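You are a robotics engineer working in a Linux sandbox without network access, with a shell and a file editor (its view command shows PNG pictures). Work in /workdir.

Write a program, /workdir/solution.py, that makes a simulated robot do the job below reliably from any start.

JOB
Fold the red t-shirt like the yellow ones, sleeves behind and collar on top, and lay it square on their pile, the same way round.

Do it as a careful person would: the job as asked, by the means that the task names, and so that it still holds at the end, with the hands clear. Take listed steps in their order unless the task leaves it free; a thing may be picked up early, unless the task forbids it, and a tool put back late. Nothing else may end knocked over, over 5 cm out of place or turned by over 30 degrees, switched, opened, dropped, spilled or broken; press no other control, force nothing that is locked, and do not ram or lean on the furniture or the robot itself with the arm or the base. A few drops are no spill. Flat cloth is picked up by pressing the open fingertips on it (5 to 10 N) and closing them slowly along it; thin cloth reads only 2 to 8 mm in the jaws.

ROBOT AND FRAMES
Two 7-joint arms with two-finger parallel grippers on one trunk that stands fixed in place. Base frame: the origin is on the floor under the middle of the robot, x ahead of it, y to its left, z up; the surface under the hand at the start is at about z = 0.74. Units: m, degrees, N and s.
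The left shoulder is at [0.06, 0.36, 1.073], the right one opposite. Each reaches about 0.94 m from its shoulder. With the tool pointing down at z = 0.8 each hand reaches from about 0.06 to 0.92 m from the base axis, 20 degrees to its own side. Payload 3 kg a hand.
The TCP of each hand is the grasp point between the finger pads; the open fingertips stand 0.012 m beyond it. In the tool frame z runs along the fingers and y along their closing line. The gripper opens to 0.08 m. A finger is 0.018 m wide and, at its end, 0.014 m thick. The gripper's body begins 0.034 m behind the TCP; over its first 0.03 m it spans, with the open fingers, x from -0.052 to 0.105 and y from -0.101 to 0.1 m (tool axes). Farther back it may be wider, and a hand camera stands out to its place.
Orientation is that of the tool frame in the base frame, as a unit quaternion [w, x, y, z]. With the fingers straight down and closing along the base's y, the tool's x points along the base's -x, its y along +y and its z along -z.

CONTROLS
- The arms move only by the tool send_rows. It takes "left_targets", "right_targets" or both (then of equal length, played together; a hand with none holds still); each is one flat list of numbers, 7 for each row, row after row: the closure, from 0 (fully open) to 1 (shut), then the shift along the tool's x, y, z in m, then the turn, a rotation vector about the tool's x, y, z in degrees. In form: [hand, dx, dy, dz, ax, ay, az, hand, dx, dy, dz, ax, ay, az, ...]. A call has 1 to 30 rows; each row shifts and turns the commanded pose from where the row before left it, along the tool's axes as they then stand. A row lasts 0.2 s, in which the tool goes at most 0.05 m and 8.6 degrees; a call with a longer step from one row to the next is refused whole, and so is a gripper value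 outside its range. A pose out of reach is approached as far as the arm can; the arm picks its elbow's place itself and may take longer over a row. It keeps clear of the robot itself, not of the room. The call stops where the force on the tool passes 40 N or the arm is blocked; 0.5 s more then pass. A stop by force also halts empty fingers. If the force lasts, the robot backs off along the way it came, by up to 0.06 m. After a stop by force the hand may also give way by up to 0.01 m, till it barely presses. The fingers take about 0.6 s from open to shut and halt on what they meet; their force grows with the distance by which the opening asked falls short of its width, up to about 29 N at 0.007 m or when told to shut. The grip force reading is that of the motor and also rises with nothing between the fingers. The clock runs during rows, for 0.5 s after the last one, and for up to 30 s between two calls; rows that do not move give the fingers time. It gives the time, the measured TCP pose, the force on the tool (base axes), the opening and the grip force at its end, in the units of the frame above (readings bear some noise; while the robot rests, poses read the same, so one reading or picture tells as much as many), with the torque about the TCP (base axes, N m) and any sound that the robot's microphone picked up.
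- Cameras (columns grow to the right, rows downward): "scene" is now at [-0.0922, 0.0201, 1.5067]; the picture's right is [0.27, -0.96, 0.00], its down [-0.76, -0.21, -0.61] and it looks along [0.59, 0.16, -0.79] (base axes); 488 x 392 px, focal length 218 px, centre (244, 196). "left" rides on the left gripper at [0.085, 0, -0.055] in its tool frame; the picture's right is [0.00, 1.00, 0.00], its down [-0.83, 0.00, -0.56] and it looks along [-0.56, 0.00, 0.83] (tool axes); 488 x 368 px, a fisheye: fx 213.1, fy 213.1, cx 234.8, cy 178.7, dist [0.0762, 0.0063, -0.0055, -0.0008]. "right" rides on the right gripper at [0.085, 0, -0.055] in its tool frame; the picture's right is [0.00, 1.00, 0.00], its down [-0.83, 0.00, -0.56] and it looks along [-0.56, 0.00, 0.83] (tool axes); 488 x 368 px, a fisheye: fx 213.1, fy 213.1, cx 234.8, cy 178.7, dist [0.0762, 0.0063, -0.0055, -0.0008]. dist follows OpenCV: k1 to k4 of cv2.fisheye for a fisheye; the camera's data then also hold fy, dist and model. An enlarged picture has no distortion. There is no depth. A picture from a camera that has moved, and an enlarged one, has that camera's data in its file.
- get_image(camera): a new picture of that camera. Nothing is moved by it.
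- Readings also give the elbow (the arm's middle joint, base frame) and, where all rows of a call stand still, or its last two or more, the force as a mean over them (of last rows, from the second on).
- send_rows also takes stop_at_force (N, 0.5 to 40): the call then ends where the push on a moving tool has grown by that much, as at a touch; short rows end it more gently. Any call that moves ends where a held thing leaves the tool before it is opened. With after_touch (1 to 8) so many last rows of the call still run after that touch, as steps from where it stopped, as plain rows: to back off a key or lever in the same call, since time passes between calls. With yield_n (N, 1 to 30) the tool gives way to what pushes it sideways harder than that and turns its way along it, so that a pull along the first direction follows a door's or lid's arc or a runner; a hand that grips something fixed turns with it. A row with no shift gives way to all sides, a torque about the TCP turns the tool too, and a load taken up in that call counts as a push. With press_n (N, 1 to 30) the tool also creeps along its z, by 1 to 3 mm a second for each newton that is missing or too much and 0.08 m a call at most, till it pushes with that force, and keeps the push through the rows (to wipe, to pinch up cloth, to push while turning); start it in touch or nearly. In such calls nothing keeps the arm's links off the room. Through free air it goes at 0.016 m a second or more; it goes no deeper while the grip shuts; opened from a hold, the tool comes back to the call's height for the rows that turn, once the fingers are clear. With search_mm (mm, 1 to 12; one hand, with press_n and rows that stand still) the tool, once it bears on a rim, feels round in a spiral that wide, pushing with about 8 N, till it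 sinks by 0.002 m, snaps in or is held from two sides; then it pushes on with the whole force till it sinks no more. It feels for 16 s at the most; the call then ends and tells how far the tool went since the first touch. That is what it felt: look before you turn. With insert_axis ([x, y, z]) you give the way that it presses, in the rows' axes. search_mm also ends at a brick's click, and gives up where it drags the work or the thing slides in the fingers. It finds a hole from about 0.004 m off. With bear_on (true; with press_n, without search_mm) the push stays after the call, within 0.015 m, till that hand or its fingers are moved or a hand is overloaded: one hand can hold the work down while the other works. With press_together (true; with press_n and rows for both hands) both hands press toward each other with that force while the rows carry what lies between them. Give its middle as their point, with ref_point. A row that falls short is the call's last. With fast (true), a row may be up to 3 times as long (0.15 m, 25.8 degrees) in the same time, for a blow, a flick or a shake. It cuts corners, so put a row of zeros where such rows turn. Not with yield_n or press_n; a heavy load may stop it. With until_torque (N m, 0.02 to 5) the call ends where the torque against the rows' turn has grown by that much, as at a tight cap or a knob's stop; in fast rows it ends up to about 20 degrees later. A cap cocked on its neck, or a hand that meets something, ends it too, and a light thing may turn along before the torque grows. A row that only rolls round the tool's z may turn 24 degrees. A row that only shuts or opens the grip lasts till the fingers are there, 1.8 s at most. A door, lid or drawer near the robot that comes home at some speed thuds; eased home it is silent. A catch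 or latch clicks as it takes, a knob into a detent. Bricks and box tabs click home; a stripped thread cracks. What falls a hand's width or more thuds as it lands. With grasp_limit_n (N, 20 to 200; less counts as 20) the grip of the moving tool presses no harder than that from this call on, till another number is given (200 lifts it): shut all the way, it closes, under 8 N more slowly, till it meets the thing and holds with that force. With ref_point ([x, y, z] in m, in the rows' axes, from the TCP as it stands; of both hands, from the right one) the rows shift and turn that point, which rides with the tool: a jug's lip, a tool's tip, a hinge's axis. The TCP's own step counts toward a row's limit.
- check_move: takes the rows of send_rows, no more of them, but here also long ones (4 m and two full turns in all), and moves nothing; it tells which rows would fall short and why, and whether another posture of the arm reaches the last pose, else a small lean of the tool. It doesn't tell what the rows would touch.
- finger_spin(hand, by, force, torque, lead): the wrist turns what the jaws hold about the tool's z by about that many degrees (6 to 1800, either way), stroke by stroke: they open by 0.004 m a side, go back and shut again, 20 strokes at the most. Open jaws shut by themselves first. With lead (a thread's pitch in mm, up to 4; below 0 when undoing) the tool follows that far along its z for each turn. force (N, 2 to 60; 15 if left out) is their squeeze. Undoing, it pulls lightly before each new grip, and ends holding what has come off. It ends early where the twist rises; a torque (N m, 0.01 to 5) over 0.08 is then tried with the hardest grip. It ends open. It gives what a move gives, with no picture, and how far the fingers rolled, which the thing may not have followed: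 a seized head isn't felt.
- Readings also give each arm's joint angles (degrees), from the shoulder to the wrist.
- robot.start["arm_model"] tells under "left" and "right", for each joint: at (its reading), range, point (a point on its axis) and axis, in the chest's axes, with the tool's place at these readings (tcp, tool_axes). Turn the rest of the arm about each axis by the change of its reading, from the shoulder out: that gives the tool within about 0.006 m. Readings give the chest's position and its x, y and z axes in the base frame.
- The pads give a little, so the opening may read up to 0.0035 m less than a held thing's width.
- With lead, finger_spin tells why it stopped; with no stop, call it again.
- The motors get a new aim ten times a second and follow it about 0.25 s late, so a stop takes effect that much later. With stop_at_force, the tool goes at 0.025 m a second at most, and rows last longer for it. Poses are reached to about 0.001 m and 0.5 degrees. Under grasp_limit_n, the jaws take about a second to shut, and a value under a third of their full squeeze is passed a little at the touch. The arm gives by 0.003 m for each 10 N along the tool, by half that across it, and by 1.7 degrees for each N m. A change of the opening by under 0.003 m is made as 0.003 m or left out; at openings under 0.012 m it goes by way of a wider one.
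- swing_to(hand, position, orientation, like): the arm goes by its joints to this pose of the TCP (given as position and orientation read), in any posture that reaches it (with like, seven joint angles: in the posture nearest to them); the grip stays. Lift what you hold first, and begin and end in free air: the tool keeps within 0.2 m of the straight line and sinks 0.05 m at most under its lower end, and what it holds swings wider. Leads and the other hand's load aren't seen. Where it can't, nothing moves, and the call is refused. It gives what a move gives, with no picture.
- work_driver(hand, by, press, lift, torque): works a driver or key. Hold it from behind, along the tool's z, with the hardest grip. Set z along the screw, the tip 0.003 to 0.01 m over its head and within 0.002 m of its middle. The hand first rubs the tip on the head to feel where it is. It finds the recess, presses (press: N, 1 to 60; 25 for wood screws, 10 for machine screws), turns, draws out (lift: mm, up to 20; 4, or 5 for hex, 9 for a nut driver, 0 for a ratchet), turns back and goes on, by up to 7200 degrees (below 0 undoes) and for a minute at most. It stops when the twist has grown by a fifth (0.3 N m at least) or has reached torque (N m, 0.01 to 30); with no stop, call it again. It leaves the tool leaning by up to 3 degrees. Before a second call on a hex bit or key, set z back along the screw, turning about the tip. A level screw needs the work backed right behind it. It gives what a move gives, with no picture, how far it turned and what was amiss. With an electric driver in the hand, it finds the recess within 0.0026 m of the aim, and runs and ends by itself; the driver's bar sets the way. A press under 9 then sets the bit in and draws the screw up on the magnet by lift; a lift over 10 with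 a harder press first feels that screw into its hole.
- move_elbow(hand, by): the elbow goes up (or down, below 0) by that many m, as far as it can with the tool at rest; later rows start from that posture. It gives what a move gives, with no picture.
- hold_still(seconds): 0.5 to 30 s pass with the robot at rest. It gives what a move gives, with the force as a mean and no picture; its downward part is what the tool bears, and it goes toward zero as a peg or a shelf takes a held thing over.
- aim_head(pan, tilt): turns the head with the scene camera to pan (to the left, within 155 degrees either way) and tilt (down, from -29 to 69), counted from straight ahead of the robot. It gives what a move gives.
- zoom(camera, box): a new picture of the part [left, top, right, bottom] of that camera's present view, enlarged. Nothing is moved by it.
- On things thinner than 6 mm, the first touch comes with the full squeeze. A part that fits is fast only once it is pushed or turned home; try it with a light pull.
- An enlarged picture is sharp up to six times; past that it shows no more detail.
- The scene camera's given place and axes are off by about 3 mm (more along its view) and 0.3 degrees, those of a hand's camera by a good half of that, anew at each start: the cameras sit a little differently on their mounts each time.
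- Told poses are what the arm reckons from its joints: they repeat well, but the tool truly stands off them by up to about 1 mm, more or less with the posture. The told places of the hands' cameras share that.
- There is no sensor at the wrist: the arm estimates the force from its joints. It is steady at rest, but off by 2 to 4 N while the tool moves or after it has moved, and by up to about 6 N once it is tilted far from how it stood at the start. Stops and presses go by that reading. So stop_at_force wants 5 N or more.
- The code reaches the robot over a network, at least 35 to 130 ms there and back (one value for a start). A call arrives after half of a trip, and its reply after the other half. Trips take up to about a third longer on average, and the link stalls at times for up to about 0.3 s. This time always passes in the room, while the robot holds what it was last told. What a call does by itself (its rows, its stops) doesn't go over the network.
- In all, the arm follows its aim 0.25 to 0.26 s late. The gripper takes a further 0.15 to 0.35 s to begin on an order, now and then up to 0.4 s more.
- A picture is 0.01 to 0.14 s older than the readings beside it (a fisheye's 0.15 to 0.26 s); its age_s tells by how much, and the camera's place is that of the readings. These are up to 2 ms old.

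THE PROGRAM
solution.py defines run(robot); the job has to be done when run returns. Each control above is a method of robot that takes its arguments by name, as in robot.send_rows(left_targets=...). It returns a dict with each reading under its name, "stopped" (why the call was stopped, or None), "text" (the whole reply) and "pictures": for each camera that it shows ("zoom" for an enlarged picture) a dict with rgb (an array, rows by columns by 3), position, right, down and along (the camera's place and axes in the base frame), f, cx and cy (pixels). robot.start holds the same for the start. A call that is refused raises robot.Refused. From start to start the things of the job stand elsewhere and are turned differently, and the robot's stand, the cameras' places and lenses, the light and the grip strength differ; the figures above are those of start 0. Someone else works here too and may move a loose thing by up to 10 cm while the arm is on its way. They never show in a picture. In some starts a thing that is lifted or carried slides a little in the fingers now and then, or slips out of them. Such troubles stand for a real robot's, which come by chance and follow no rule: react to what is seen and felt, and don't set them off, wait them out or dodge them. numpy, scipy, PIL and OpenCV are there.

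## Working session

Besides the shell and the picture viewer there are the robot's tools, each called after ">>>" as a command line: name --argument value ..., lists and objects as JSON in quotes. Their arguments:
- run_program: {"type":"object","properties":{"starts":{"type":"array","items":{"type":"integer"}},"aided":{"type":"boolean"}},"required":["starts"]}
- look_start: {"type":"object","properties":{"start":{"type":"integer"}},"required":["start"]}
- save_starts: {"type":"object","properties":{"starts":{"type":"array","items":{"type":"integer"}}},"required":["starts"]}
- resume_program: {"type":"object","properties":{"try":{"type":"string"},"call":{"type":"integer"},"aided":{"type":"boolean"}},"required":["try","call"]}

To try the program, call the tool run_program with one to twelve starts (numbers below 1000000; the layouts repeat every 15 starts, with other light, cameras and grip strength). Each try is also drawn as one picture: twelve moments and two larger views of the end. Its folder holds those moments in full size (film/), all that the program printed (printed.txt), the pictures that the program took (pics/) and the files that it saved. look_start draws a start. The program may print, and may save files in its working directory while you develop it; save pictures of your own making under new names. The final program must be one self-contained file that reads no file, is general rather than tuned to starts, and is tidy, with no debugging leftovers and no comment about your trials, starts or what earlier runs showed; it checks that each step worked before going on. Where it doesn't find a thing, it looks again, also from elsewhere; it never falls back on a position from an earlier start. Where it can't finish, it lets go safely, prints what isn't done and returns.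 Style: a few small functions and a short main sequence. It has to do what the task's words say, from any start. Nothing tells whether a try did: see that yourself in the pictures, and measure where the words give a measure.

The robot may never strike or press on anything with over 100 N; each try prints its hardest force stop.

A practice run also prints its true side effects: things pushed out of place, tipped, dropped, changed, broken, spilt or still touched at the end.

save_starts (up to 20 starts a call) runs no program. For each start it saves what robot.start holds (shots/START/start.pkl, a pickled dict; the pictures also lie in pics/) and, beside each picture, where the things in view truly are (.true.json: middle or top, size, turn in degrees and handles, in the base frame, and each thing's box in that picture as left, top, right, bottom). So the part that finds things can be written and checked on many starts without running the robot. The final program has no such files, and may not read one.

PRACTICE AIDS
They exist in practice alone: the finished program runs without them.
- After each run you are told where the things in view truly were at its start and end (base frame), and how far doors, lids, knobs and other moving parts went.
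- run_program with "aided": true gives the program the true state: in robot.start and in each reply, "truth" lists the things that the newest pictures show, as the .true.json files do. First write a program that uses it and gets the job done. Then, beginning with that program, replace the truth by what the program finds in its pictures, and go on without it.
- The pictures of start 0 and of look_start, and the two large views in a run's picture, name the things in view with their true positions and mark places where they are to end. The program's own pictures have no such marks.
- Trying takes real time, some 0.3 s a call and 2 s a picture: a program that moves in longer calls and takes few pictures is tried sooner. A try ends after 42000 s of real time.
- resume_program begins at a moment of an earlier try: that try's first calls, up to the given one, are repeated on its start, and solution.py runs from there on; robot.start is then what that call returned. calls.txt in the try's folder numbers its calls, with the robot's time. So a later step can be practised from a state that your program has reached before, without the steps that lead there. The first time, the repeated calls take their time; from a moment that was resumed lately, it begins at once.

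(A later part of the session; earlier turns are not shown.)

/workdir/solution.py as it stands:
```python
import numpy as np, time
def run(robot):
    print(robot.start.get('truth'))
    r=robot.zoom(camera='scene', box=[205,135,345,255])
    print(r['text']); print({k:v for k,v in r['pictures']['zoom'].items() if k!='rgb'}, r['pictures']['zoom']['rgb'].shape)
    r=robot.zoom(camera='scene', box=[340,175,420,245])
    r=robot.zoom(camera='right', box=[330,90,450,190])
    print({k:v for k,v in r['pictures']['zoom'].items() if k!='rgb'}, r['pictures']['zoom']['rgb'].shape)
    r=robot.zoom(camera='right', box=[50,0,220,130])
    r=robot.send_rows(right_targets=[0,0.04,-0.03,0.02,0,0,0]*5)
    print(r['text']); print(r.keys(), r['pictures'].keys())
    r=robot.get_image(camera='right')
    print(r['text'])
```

View /workdir/view/a.png

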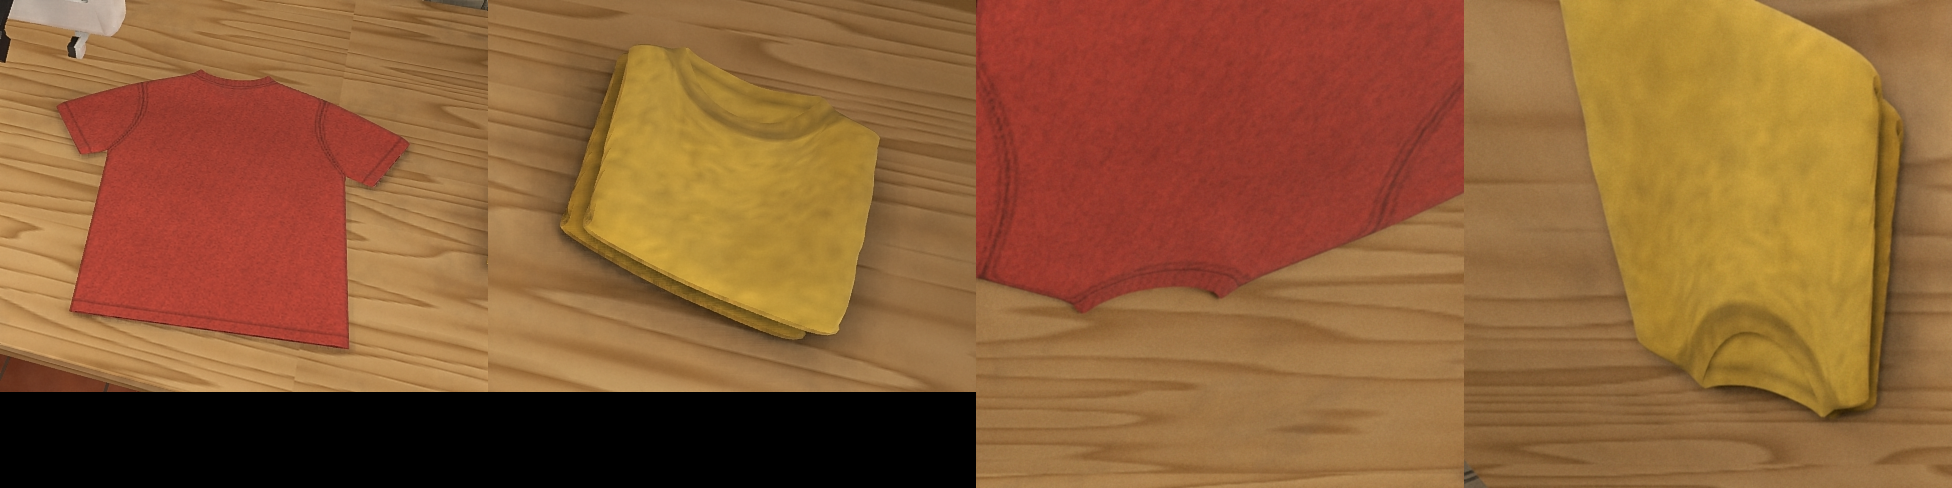

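View /workdir/runs/003_start0/film.png

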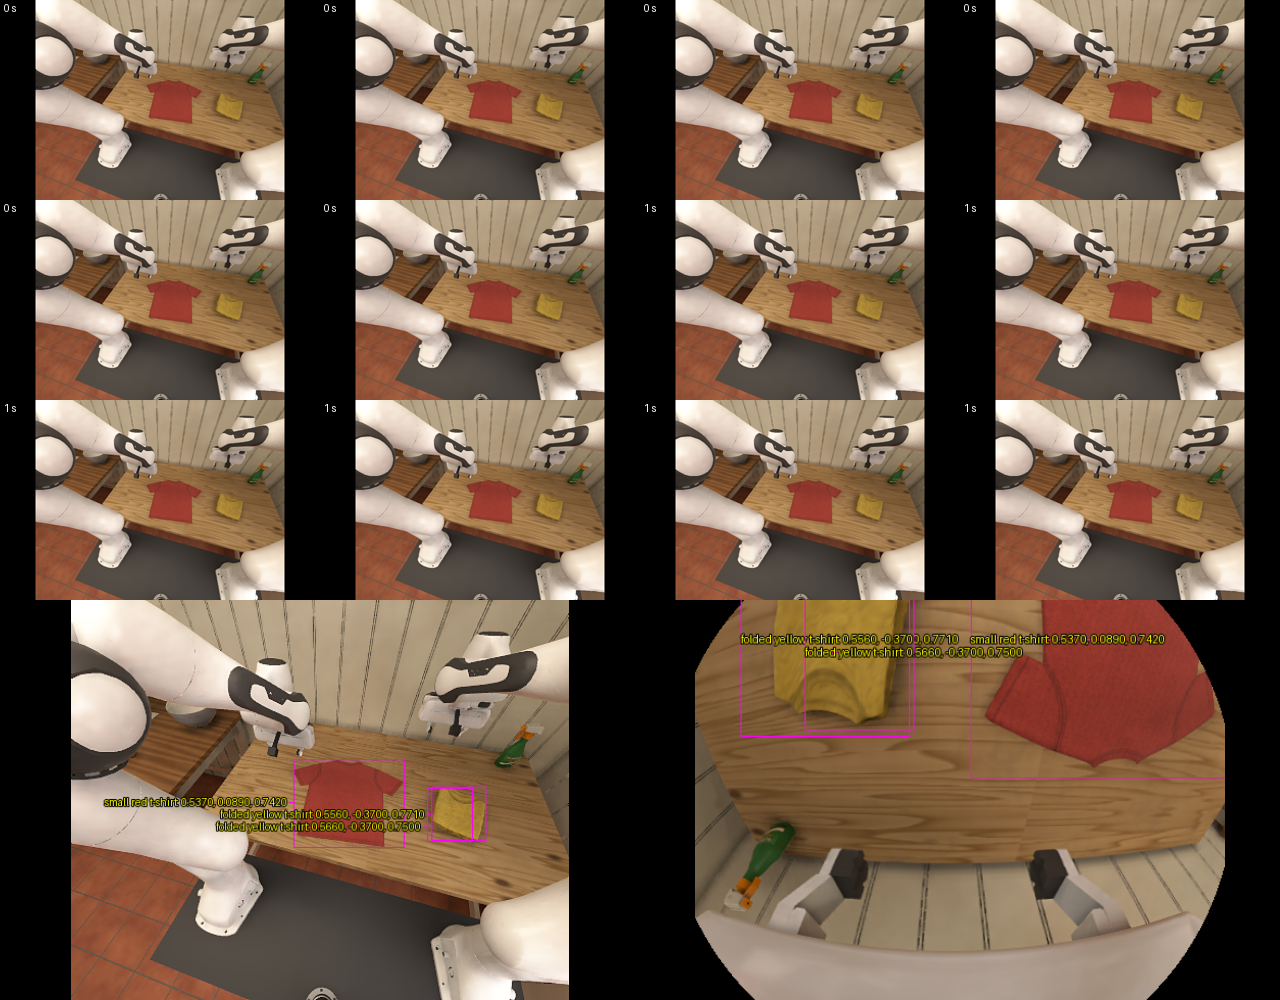

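```bash
cd /workdir; mkdir -p dev; cat > dev/lib.py <<'EOF'
import numpy as np, cv2, time
from scipy.spatial.transform import Rotation as Rot, Slerp
np.set_printoptions(precision=4, suppress=True, linewidth=160)
DOWN = Rot.from_quat([0, 1, 0, 0])
HANDS = ('left', 'right')
def ori(yaw, lean=(0, 0, 0)):
    return Rot.from_rotvec(lean, degrees=True) * Rot.from_euler('z', yaw, degrees=True) * DOWN
def unit(deg):
    return np.array([np.cos(np.radians(deg)), np.sin(np.radians(deg)), 0])
Z = np.array([0, 0, 1.0])
class Arms:
    def __init__(s, robot):
        s.robot = robot; s.r = dict(robot.start)
        s.grip = {h: (0.0 if s.r[h+'_width'] > 0.075 else 1.0 if s.r[h+'_width'] < 0.015 else 1 - s.r[h+'_width']/0.08) for h in HANDS}
    def pos(s, h): return np.array(s.r[h + '_position'])
    def rot(s, h):
        w, x, y, z = s.r[h + '_orientation']; return Rot.from_quat([x, y, z, w])
    def log(s, tag=''):
        r = s.r
        print(f"[{tag}] t={r['time']} stop={r['stopped']}", *[f"\n    {h} p={s.pos(h)} F={r[h+'_force']} w={r[h+'_width']} g={r[h+'_grip_force']} q={r[h+'_joint angles']}" for h in HANDS])
    def rows(s, h, poses):
        p, R = s.pos(h), s.rot(h); out = []
        for q, Q, c in poses:
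            out.append([c, *R.inv().apply(q - p), *(R.inv() * Q).as_rotvec(degrees=True)]); p, R = q, Q
        return out
    def play(s, paths, **kw):
        rows = {h: s.rows(h, p) for h, p in paths.items()}
        n = len(next(iter(rows.values())))
        for i in range(0, n, 30):
            r = s.robot.send_rows(**{h + '_targets': [float(v) for v in np.ravel(x[i:i + 30])] for h, x in rows.items()}, **kw)
            s.r.update(r)
            if r['stopped']: break
        for h in paths: s.grip[h] = paths[h][-1][2]
        return r
    def move(s, way, step=0.04, turn=8, nmin=1, **kw):
        """way: {hand: [(pos, rot, grip) ...]}; None keeps."""
        cur = {h: (s.pos(h), s.rot(h), s.grip[h]) for h in way}
        paths = {h: [] for h in way}
        for k in range(len(next(iter(way.values())))):
            nxt = {h: tuple(c if w is None else w for w, c in zip(way[h][k], cur[h])) for h in way}
            n = max([nmin] + [int(np.ceil(max(np.linalg.norm(nxt[h][0] - cur[h][0]) / step, np.degrees((cur[h][1].inv() * nxt[h][1]).magnitude()) / turn))) for h in way])
            for h in way:
                sl = Slerp([0, 1], Rot.concatenate([cur[h][1], nxt[h][1]]))
                for t in np.arange(1, n + 1) / n:
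                    paths[h].append((cur[h][0] + t * (nxt[h][0] - cur[h][0]), sl(t), cur[h][2] + t * (nxt[h][2] - cur[h][2])))
            cur = nxt
        return s.play(paths, **kw)
def project(cam, P):
    d = np.asarray(P, float) - cam['position']
    x, y, z = d @ cam['right'], d @ cam['down'], d @ cam['along']
    if 'dist' in cam:
        r = np.hypot(x, y) + 1e-12; th = np.arctan2(r, z); k = cam['dist']
        td = th * (1 + k[0]*th**2 + k[1]*th**4 + k[2]*th**6 + k[3]*th**8)
        return np.stack([cam['cx'] + cam['f']*td*x/r, cam['cy'] + cam['fy']*td*y/r], -1)
    return np.stack([cam['cx'] + cam['f']*x/z, cam['cy'] + cam['f']*y/z], -1)
def zoom_at(robot, cam, centre, half, name='scene'):
    c = np.asarray(centre, float)
    px = project(cam, c + np.array([[a, b, 0] for a in (-half, half) for b in (-half, half)]))
    lo, hi = np.maximum(px.min(0), 0), np.minimum(px.max(0), [487, 391])
    return robot.zoom(camera=name, box=[int(lo[0]), int(lo[1]), int(hi[0]), int(hi[1])])['pictures']['zoom']
def shirt_frame(truth):
    t = [x for x in truth if 'red' in x['name']][0]
    c = np.array(t['own_corners']); o = (c[0] + c[1]) / 2; d = np.array(t['neck']) - o
    yaw = np.degrees(np.arctan2(d[1], d[0])); o[2] = 0.74
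    return o, yaw
EOF
cat > dev/e1.py <<'EOF'
def run(robot):
    A = Arms(robot); cam = robot.start['pictures']['scene']
    o, yaw = shirt_frame(robot.start['truth'])
    U, V = unit(yaw), unit(yaw + 90)
    P = lambda u, v, z: o + u*U + v*V + z*Z
    def snap(tag, hands=True):
        A.log(tag); z = zoom_at(robot, cam, P(0.22, 0, 0.02), 0.27)
        if hands:
            for h in HANDS: robot.get_image(camera=h)
    R = ori(yaw)
    g = {'left': (0.32, 0.205), 'right': (0.03, 0.14)}
    A.move({h: [(P(*g[h], 0.2), R, 0.5), (P(*g[h], 0.03), R, 0.5)] for h in HANDS})
    snap('above', False)
    for h in HANDS:
        r = A.move({h: [(P(*g[h], 0.0), R, 0.5)]}, step=0.004, stop_at_force=6); print(r['text'])
    snap('touch')
    r = A.play({h: [(A.pos(h), A.rot(h), c) for c in np.linspace(0.5, 1, 12)] for h in HANDS}, press_n=7); print(r['text'])
    snap('pinched')
    f = 0.0945
    def arc(ts):
        return {h: [(P(g[h][0], f + (g[h][1]-f)*np.cos(t), 0.018 + (g[h][1]-f)*np.sin(t)*0.9), R, 1.0) for t in ts] for h in HANDS}
    A.move(arc(np.linspace(0.15, np.pi/2, 10)))
    snap('mid')
    A.move(arc(np.linspace(np.pi/2, np.pi-0.1, 10)))
    snap('down')
    A.move({h: [(None, None, 0.5)] for h in HANDS}, nmin=4)
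    A.move({h: [(A.pos(h) + 0.2*Z, None, None)] for h in HANDS})
    snap('released')
EOF
cat dev/lib.py dev/e1.py > solution.py
```

```text
(no output)
```

>>> run_program --starts '[0]' --aided true

```text
start 0: the program ran to its end; ended at 24 s after 24 calls; force stops 0; side effects: none; picture: runs/004_start0/film.png
truly, at the start (base frame, m): small red t-shirt middle [0.537, 0.089, 0.742], its own corners (two of the hem, then the upper outer ends) [[0.328, -0.105, 0.742], [0.287, 0.225, 0.742], [0.62, 0.354, 0.743], [0.682, -0.147, 0.743]], the middle of its top edge [0.738, 0.114, 0.742], 100% lying open; folded yellow t-shirt middle [0.556, -0.37, 0.771], turned -105.0 degrees; folded yellow t-shirt middle [0.566, -0.37, 0.75], turned -107.0 degrees
truly, at the end (base frame, m): small red t-shirt middle [0.538, 0.065, 0.745], its own corners (two of the hem, then the upper outer ends) [[0.324, -0.087, 0.742], [0.306, 0.088, 0.766], [0.648, 0.119, 0.761], [0.679, -0.13, 0.742]], the middle of its top edge [0.734, 0.131, 0.742], 74% lying open
 changed by as much as was asked; the commanded pose now lies on the row's line, as far along as the tool got
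[touch] t=8.2 stop=stopped in row 6 (right hand): the force on the tool changed by as much as was asked; the commanded pose now lies on the row's line, as far along as the tool got 
    left p=[0.5997 0.3033 0.7552] F=[1.0, -0.8, 1.6] w=0.04 g=0.0 q=[3.0, 33.2, 2.5, 126.1, -3.7, 20.9, 15.5] 
    right p=[0.32   0.2025 0.7552] F=[0.2, -0.8, 1.7] w=0.04 g=0.1 q=[49.6, 42.9, 15.3, 108.4, -20.7, 31.3, 71.8]
time: 12.1
left_position: [0.6003, 0.3028, 0.7544]
left_orientation: [0.002, -0.06, 0.998, -0.001]
left_force: [0.8, 0.1, 7.5]
left_mean force: [-0.29, 0.72, 6.65]
left_ft_torque: [0.11, -0.03, -0.03]
left_width: 0.0033
left_grip_force: 21.3
left_joint angles: [3.1, 33.4, 2.5, 126.1, -3.7, 20.4, 15.5]
left_elbow: [0.302, 0.3428, 1.2921]
right_position: [0.3199, 0.2032, 0.755]
right_orientation: [0.001, -0.064, 0.998, 0.002]
right_force: [1.4, -0.6, 7.1]
right_mean force: [0.53, -1.15, 6.72]
right_ft_torque: [0.14, -0.18, -0.01]
right_width: 0.0037
right_grip_force: 29.2
right_joint angles: [49.4, 43.0, 15.4, 108.5, -20.6, 30.9, 71.4]
right_elbow: [0.2211, -0.1381, 1.2501]
left joints allow a turn about the tool's z of: [260.0, -140.0]
right joints allow a turn about the tool's z of: [90.0, -300.0]
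chest position: [-0.0002, -0.0001, 1.0729]
chest axes: [[1.0, 0.0, 0.0002], [0.0, 1.0, 0.0001], [-0.0002, -0.0001, 1.0]]
head pan, tilt: [15.7, 52.6]
[pinched] t=12.1 stop=None 
    left p=[0.6003 0.3028 0.7544] F=[0.8, 0.1, 7.5] w=0.0033 g=21.3 q=[3.1, 33.4, 2.5, 126.1, -3.7, 20.4, 15.5] 
    right p=[0.3199 0.2032 0.755 ] F=[1.4, -0.6, 7.1] w=0.0037 g=29.2 q=[49.4, 43.0, 15.4, 108.5, -20.6, 30.9, 71.4]
[mid] t=15.1 stop=None 
    left p=[0.6138 0.1935 0.8547] F=[-0.1, 2.4, 0.2] w=0.0033 g=21.4 q=[11.5, 23.9, 5.2, 121.2, -3.2, 35.3, 26.0] 
    right p=[0.3251 0.1568 0.7959] F=[0.3, 0.9, 0.5] w=0.0037 g=28.4 q=[44.8, 33.1, 17.2, 119.0, -18.4, 30.7, 68.5]
[down] t=18.1 stop=None 
    left p=[0.6263 0.0849 0.7678] F=[-0.2, 0.8, 1.7] w=0.0033 g=20.8 q=[21.1, 41.1, 4.8, 107.2, -6.2, 32.1, 37.2] 
    right p=[0.3314 0.1131 0.763 ] F=[0.2, 0.1, 3.3] w=0.0037 g=28.9 q=[43.7, 33.5, 14.3, 125.3, -21.1, 23.2, 67.9]
[released] t=23.8 stop=None 
    left p=[0.626  0.0851 0.9668] F=[-0.2, 0.8, 0.3] w=0.04 g=0.0 q=[19.7, 20.2, 6.8, 107.2, -3.1, 52.9, 35.2] 
    right p=[0.3319 0.112  0.9621] F=[0.9, 1.1, -0.2] w=0.0403 g=0.1 q=[36.1, 8.1, 24.3, 126.5, -5.0, 46.1, 56.4]
```

```bash
cd /workdir; cat runs/004_start0/calls.txt; head -60 runs/004_start0/printed.txt; ls -la --time-style=full-iso runs/004_start0/pics/*.png; cat > dev/sheet.py <<'EOF'
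import cv2,glob,sys,numpy as np,os
def sheet(fs,out,cols=4,w=488,h=392):
    ims=[]
    for f in fs:
        i=cv2.imread(f); s=min(w/i.shape[1],h/i.shape[0]); i=cv2.resize(i,None,fx=s,fy=s,interpolation=cv2.INTER_AREA)
        i=cv2.copyMakeBorder(i,0,h-i.shape[0],0,w-i.shape[1],0)
        cv2.putText(i,os.path.basename(f)[:-4],(4,16),0,0.55,(255,255,0),2); ims.append(i)
    while len(ims)%cols: ims.append(ims[0]*0)
    cv2.imwrite(out,np.vstack([np.hstack(ims[k:k+cols]) for k in range(0,len(ims),cols)]))
if __name__=='__main__':
    d=sys.argv[1]; cols=int(sys.argv[2]); pats=sys.argv[3:] or ['*']
    fs=[f for p in pats for f in sorted(glob.glob(f'{d}/pics/{p}.png')) if not os.path.basename(f).startswith('000')]
    sheet(fs,'view/a.png',cols); print(len(fs))
EOF
python3 dev/sheet.py runs/004_start0 4
```

```text
1 4.4 s send_rows
2 4.5 s zoom
3 6.4 s send_rows
4 8.2 s send_rows
5 8.3 s zoom
6 8.4 s get_image
7 8.6 s get_image
8 12.1 s send_rows
9 12.3 s zoom
10 12.4 s get_image
11 12.5 s get_image
12 15.1 s send_rows
13 15.2 s zoom
14 15.3 s get_image
15 15.5 s get_image
16 18.1 s send_rows
17 18.2 s zoom
18 18.3 s get_image
19 18.4 s get_image
20 22.0 s send_rows
21 23.8 s send_rows
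22 24.0 s zoom
23 24.1 s get_image
24 24.2 s get_image
[above] t=4.4 stop=None 
    left p=[0.6    0.3031 0.7706] F=[-0.7, 0.4, 1.3] w=0.04 g=0.2 q=[2.8, 31.0, 2.8, 126.7, -3.5, 22.5, 15.4] 
    right p=[0.3191 0.2028 0.7707] F=[0.7, 0.8, 0.1] w=0.04 g=0.1 q=[49.0, 40.9, 16.1, 109.2, -20.1, 32.5, 71.4]
time: 6.4
left_position: [0.5997, 0.3033, 0.755]
left_orientation: [-0.001, -0.06, 0.998, 0.0]
left_force: [0.9, -0.8, 2.3]
left_ft_torque: [0.16, 0.02, -0.12]
left_width: 0.04
left_grip_force: 0.1
left_joint angles: [3.0, 33.3, 2.5, 126.0, -3.7, 20.9, 15.5]
left_elbow: [0.3021, 0.344, 1.2919]
right_position: [0.3194, 0.2024, 0.7707]
right_orientation: [0.002, -0.061, 0.998, -0.001]
right_force: [0.8, 0.9, -0.2]
right_ft_torque: [-0.07, -0.12, 0.15]
right_width: 0.04
right_grip_force: 0.1
right_joint angles: [49.0, 40.9, 16.1, 109.3, -20.2, 32.5, 71.4]
right_elbow: [0.2181, -0.144, 1.2601]
left joints allow a turn about the tool's z of: [260.0, -140.0]
chest position: [-0.0002, -0.0, 1.0729]
chest axes: [[1.0, 0.0, 0.0001], [0.0, 1.0, 0.0], [-0.0001, 0.0, 1.0]]
head pan, tilt: [15.7, 52.6]
stopped in row 6 (left hand): the force on the tool changed by as much as was asked; the commanded pose now lies on the row's line, as far along as the tool got
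time: 8.2
left_position: [0.5997, 0.3033, 0.7552]
left_orientation: [-0.001, -0.06, 0.998, -0.001]
left_force: [1.0, -0.8, 1.6]
left_ft_torque: [0.14, 0.01, -0.12]
left_width: 0.04
left_grip_force: 0.0
left_joint angles: [3.0, 33.2, 2.5, 126.1, -3.7, 20.9, 15.5]
left_elbow: [0.3021, 0.344, 1.2919]
right_position: [0.32, 0.2025, 0.7552]
right_orientation: [0.002, -0.061, 0.998, -0.001]
right_force: [0.2, -0.8, 1.7]
right_ft_torque: [-0.04, -0.14, 0.14]
right_width: 0.04
right_grip_force: 0.1
right_joint angles: [49.6, 42.9, 15.3, 108.4, -20.7, 31.3, 71.8]
right_elbow: [0.2211, -0.1381, 1.2501]
right joints allow a turn about the tool's z of: [90.0, -300.0]
chest position: [-0.0001, -0.0, 1.0729]
chest axes: [[1.0, 0.0, 0.0], [0.0, 1.0, 0.0], [0.0, 0.0, 1.0]]
head pan, tilt: [15.7, 52.6]
stopped in row 6 (right hand): the force on the tool changed by as much as was asked; the commanded pose now lies on the row's line, as far along as the tool got
[touch] t=8.2 stop=stopped in row 6 (right hand): the force on the tool changed by as much as was asked; the commanded pose now lies on the row's line, as far along as the tool got 
    left p=[0.5997 0.3033 0.7552] F=[1.0, -0.8, 1.6] w=0.04 g=0.0 q=[3.0, 33.2, 2.5, 126.1, -3.7, 20.9, 15.5] 
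    right p=[0.32   0.2025 0.7552] F=[0.2, -0.8, 1.7] w=0.04 g=0.1 q=[49.6, 42.9, 15.3, 108.4, -20.7, 31.3, 71.8]
time: 12.1
left_position: [0.6003, 0.3028, 0.7544]
left_orientation: [0.002, -0.06, 0.998, -0.001]
left_force: [0.8, 0.1, 7.5]
left_mean force: [-0.29, 0.72, 6.65]
left_ft_torque: [0.11, -0.03, -0.03]
left_width: 0.0033
left_grip_force: 21.3
left_joint angles: [3.1, 33.4, 2.5, 126.1, -3.7, 20.4, 15.5]
left_elbow: [0.302, 0.3428, 1.2921]
-rw-r--r-- 1 agent agent 268633 1970-01-01 00:00:00.000000000 +0000 runs/004_start0/pics/000_left.png
-rw-r--r-- 1 agent agent 253815 1970-01-01 00:00:00.000000000 +0000 runs/004_start0/pics/000_right.png
-rw-r--r-- 1 agent agent 282745 1970-01-01 00:00:00.000000000 +0000 runs/004_start0/pics/000_scene.png
-rw-r--r-- 1 agent agent 264395 1970-01-01 00:00:00.000000000 +0000 runs/004_start0/pics/002_zoom.png
-rw-r--r-- 1 agent agent 265317 1970-01-01 00:00:00.000000000 +0000 runs/004_start0/pics/006_zoom.png
-rw-r--r-- 1 agent agent 261130 1970-01-01 00:00:00.000000000 +0000 runs/004_start0/pics/007_left.png
-rw-r--r-- 1 agent agent 247424 1970-01-01 00:00:00.000000000 +0000 runs/004_start0/pics/008_right.png
-rw-r--r-- 1 agent agent 264524 1970-01-01 00:00:00.000000000 +0000 runs/004_start0/pics/011_zoom.png
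-rw-r--r-- 1 agent agent 261402 1970-01-01 00:00:00.000000000 +0000 runs/004_start0/pics/012_left.png
-rw-r--r-- 1 agent agent 247240 1970-01-01 00:00:00.000000000 +0000 runs/004_start0/pics/013_right.png
-rw-r--r-- 1 agent agent 263233 1970-01-01 00:00:00.000000000 +0000 runs/004_start0/pics/015_zoom.png
-rw-r--r-- 1 agent agent 265633 1970-01-01 00:00:00.000000000 +0000 runs/004_start0/pics/016_left.png
-rw-r--r-- 1 agent agent 249706 1970-01-01 00:00:00.000000000 +0000 runs/004_start0/pics/017_right.png
-rw-r--r-- 1 agent agent 266688 1970-01-01 00:00:00.000000000 +0000 runs/004_start0/pics/020_zoom.png
-rw-r--r-- 1 agent agent 262181 1970-01-01 00:00:00.000000000 +0000 runs/004_start0/pics/021_left.png
-rw-r--r-- 1 agent agent 250771 1970-01-01 00:00:00.000000000 +0000 runs/004_start0/pics/022_right.png
-rw-r--r-- 1 agent agent 256757 1970-01-01 00:00:00.000000000 +0000 runs/004_start0/pics/026_zoom.png
-rw-r--r-- 1 agent agent 268341 1970-01-01 00:00:00.000000000 +0000 runs/004_start0/pics/027_left.png
-rw-r--r-- 1 agent agent 261037 1970-01-01 00:00:00.000000000 +0000 runs/004_start0/pics/028_right.png
16
```

View /workdir/view/a.png

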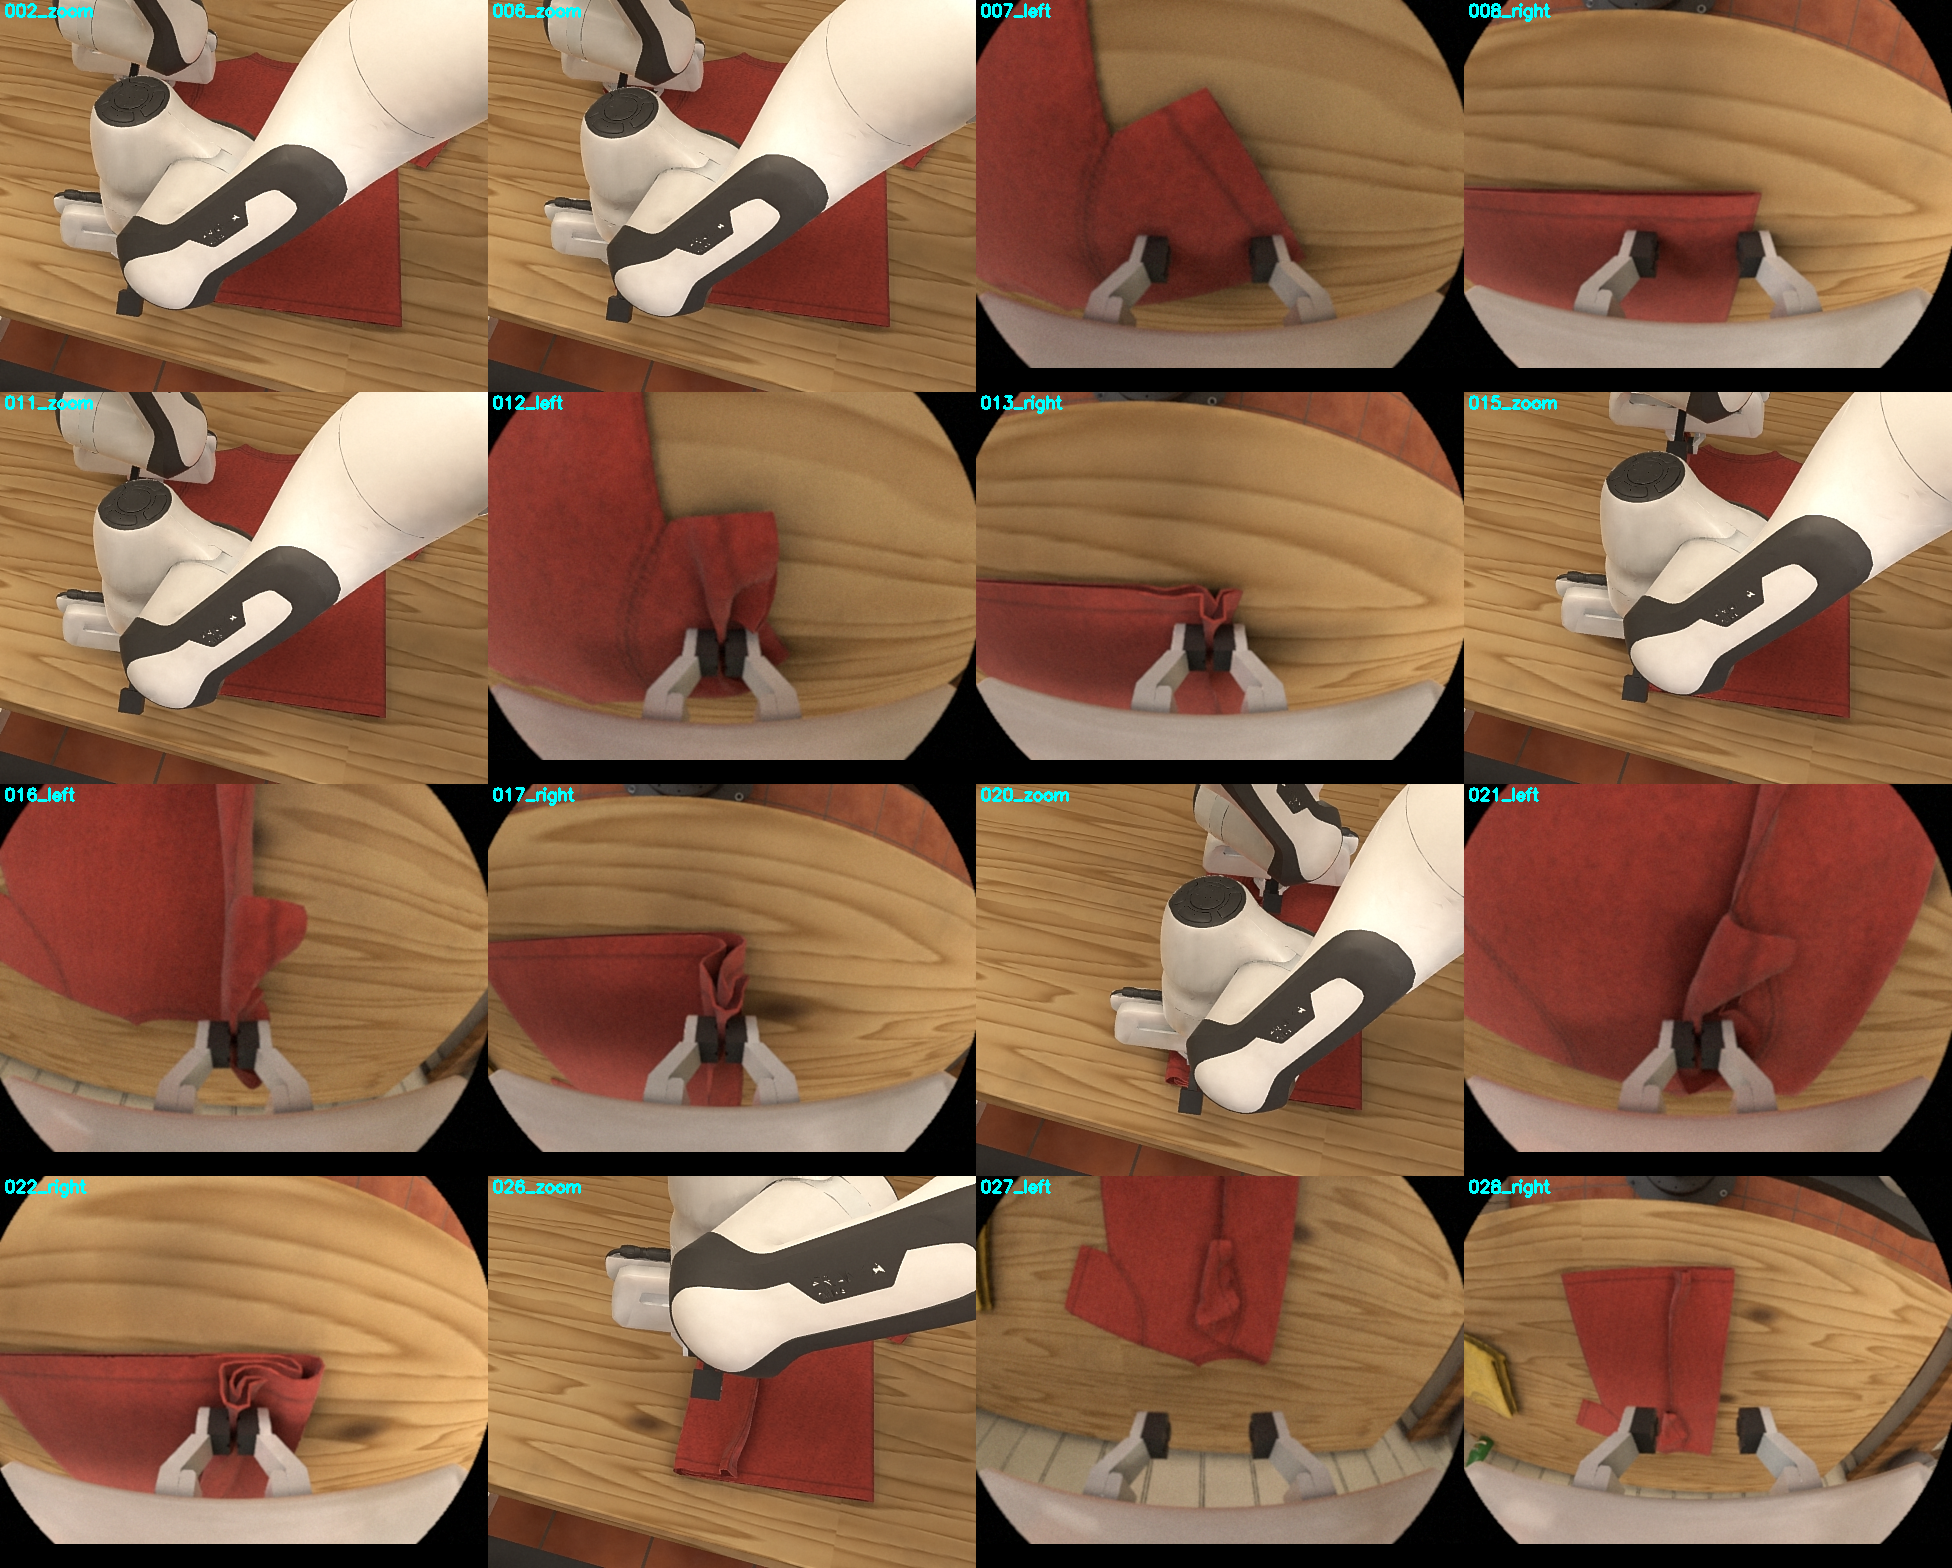

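```bash
cd /workdir; cat > dev/rect.py <<'EOF'
import json,sys,cv2,numpy as np
sys.path.insert(0,'dev')
from lib import *
def load(f):
    c=json.load(open(f[:-4]+'.json')); c={k:(np.array(v) if isinstance(v,list) else v) for k,v in c.items()}
    c['rgb']=cv2.imread(f)[...,::-1].copy(); return c
def rect(c,o,yaw,ur,vr,z,res=0.001):
    u=np.arange(ur[1],ur[0],-res); v=np.arange(vr[1],vr[0],-res)
    P=np.array([o[0],o[1],z])+u[:,None,None]*unit(yaw)+v[None,:,None]*unit(yaw+90)
    px=project(c,P).astype(np.float32)
    im=cv2.remap(c['rgb'],px[...,0],px[...,1],cv2.INTER_CUBIC)
    return im
def grid(im,ur,vr,res=0.001,step=0.05):
    im=im.copy()
    for u in np.arange(np.ceil(ur[0]/step)*step,ur[1],step):
        r=int(round((ur[1]-u)/res)); im[r:r+1,::3]=255; cv2.putText(im,f'{u:.2f}',(0,r-2),0,0.4,(255,255,255),1)
    for v in np.arange(np.ceil(vr[0]/step)*step,vr[1],step):
        r=int(round((vr[1]-v)/res)); im[::3,r:r+1]=255; cv2.putText(im,f'{v:.2f}',(r+1,10),0,0.4,(255,255,255),1)
    return im
EOF
python3 -c "
import sys; sys.path.insert(0,'dev')
from rect import *
o=np.array([0.3075,0.06]); yaw=7.15
a=grid(rect(load('runs/003_start0/pics/001_zoom.png'),o,yaw,(-0.15,0.5),(-0.3,0.3),0.743,0.0008),(-0.15,0.5),(-0.3,0.3),0.0008)
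b=grid(rect(load('runs/003_start0/pics/002_zoom.png'),(0.556,-0.37),-15,(-0.1625,0.1625),(-0.15,0.15),0.778,0.0004),(-0.1625,0.1625),(-0.15,0.15),0.0004)
h=min(len(a),len(b))
cv2.imwrite('view/a.png',np.hstack([a[:h],b[:h]])[...,::-1])
import pickle
ims=[]
for i in (2,5,7,9,10,12):
    c=pickle.load(open(f'shots/{i}/start.pkl','rb'))['pictures']['scene']
    ims.append(grid(rect(c,(0,0),0,(0.05,1.1),(-0.95,0.75),0.74,0.003),(0.05,1.1),(-0.95,0.75),0.003,0.2))
cv2.imwrite('view/b.png',np.vstack([np.hstack(ims[:3]),np.hstack(ims[3:])])[...,::-1])
"
```

```text
(no output)
```

View /workdir/view/a.png

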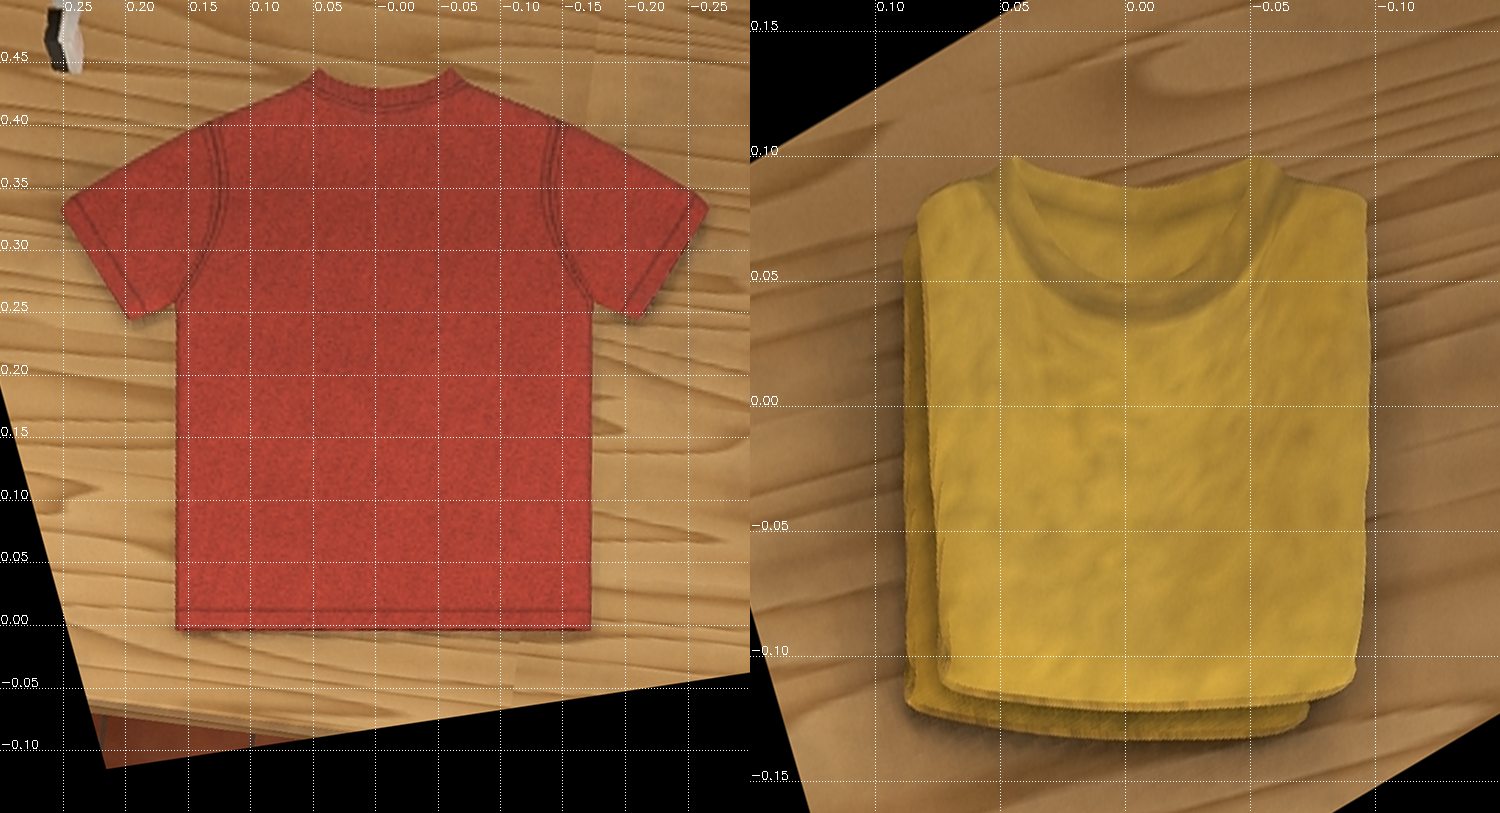

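View /workdir/view/b.png

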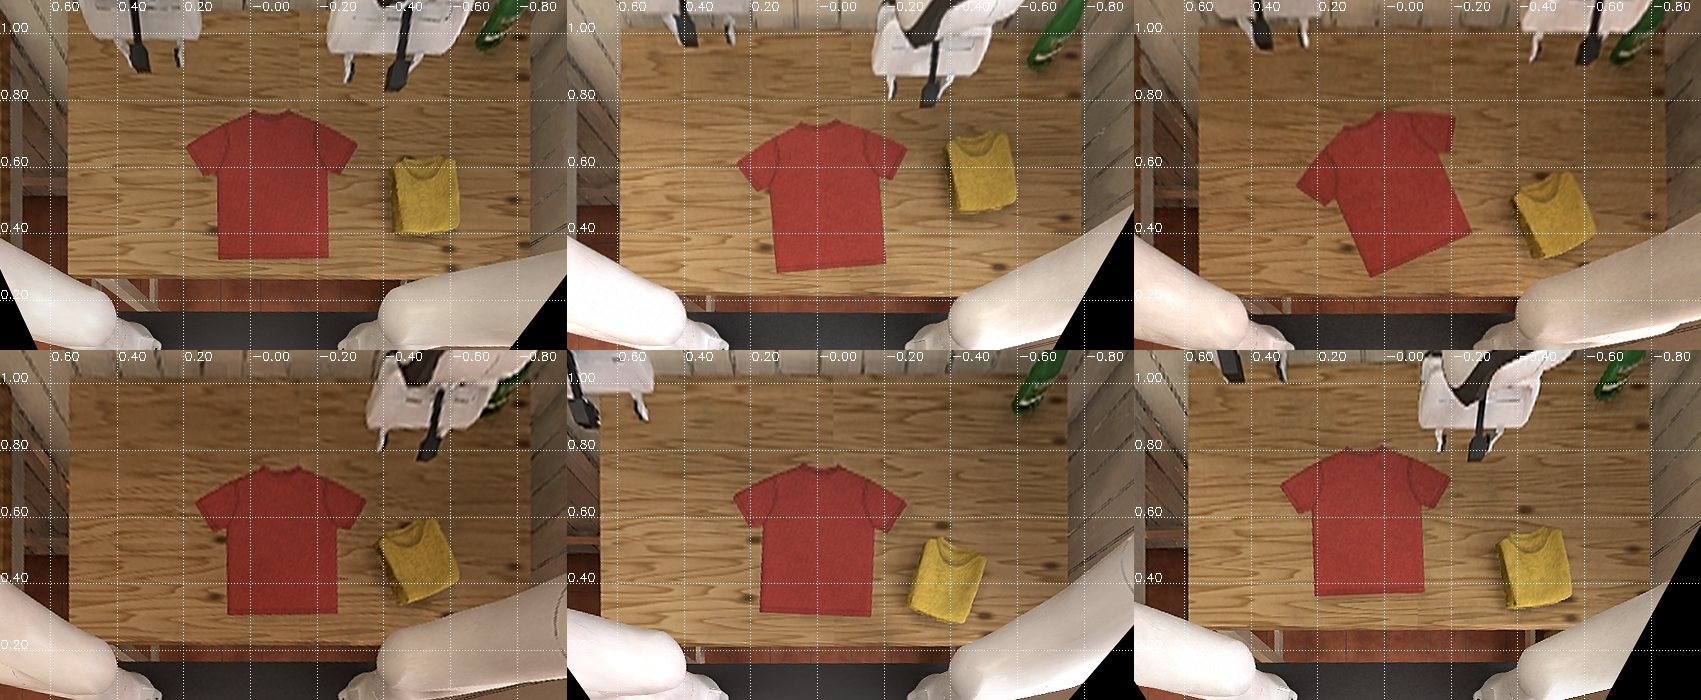

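```bash
cd /workdir; cat > dev/e2.py <<'EOF'
T0 = time.time()
def red(truth): return [x for x in truth if 'red' in x['name']][0]
def side_fold(robot, A, o, yaw, s, w, gap, sweep, tilt, k=0.75, f=0.09):
    U, V = unit(yaw), unit(yaw + 90) * s
    P = lambda u, v, z: o + u*U + v*V + z*Z
    far, near = ('left', 'right') if s > 0 else ('right', 'left')
    edge = {far: (np.array([0.308, 0.239]), 30.0), near: (np.array([0.016, 0.1665]), 0.0)}
    c0 = 1 - w/0.08
    n = {h: np.array([-np.sin(np.radians(a)), np.cos(np.radians(a))]) for h, (e, a) in edge.items()}
    mid = {h: edge[h][0] + n[h]*(gap - w/2) for h in HANDS}
    end = {h: edge[h][0] + n[h]*(gap - w + 0.002) for h in HANDS}
    R = {h: ori(yaw + s*edge[h][1]) for h in HANDS}
    A.move({h: [(P(*mid[h], 0.08), R[h], c0), (P(*mid[h], 0.02), R[h], c0)] for h in HANDS}, step=0.048)
    paths = {h: [(A.pos(h), A.rot(h), c0)]*4 + [(A.pos(h) + t*(P(*end[h], 0) - P(*mid[h], 0)), A.rot(h), c0 + t*(1-c0)) for t in np.linspace(0, 1, 7)[1:]] + [(A.pos(h) + P(*end[h], 0) - P(*mid[h], 0), A.rot(h), 1.0)]*2 for h in HANDS}
    A.play(paths, press_n=7); A.log('pinched'); print(time.time() - T0)
    for h in HANDS: robot.zoom(camera=h, box=[150, 150, 320, 320])
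    def arc(h, t):
        r = end[h][1] - f
        return (P(end[h][0], f + r*np.cos(t), 0.016 + 0.012*t/np.pi + r*np.sin(t)*k), ori(yaw + s*edge[h][1]*np.cos(t), U*s*tilt*(t/np.pi)**2), 1.0)
    A.move({h: [arc(h, t) for t in np.linspace(0, np.pi, 13)[1:]] for h in HANDS}); A.log('down'); print(time.time() - T0)
    for h in HANDS: robot.zoom(camera=h, box=[150, 150, 320, 320])
    d = {h: n[h][0]*U - n[h][1]*V for h in HANDS}
    c1 = 1 - 0.02/0.08
    way = {h: [(A.pos(h), A.rot(h), c1)]*3 + [(A.pos(h) + d[h]*sweep*t, A.rot(h), c1) for t in (.25, .5, .75, 1)] + [(A.pos(h) + d[h]*sweep + Z*z, A.rot(h), c1) for z in (0.03, 0.07, 0.11)] for h in HANDS}
    A.play(way); A.log('released'); print(time.time() - T0)
    V = unit(yaw + 90)
    A.move({'left': [(o + 0.2*U + 0.22*V + 0.27*Z, ori(yaw), None)], 'right': [(o + 0.2*U - 0.22*V + 0.27*Z, ori(yaw), None)]}, step=0.048)
    A.log('parked'); print(time.time() - T0)
    zoom_at(robot, robot.start['pictures']['scene'], o + 0.22*U, 0.24)
    r = robot.get_image(camera='scene'); print(red(r['truth']))
    return r['truth']
def run(robot):
    A = Arms(robot)
    x = red(robot.start['truth'])['centre'][0]
    var = {0.494: [(0.03, 0.003, 0.04, 0), (0.022, 0.003, 0.04, 0)],
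           0.553: [(0.03, 0.003, 0.04, 15), (0.03, 0.010, 0.04, 0)],
           0.502: [(0.04, 0.010, 0.05, 0), (0.022, -0.004, 0.04, 15)]}[x]
    o, yaw = shirt_frame(robot.start['truth'])
    truth = side_fold(robot, A, o, yaw, 1, *var[0])
    t = red(truth); c = np.array(t['own_corners'])
    d = c[3] - c[0]; yaw = np.degrees(np.arctan2(d[1], d[0]) + np.arctan2(0.086, 0.346))
    o = c[0] + 0.1665*unit(yaw + 90); o[2] = 0.74; print(o, yaw)
    side_fold(robot, A, o, yaw, -1, *var[1])
EOF
cat dev/lib.py dev/e2.py > solution.py
```

```text
(no output)
```

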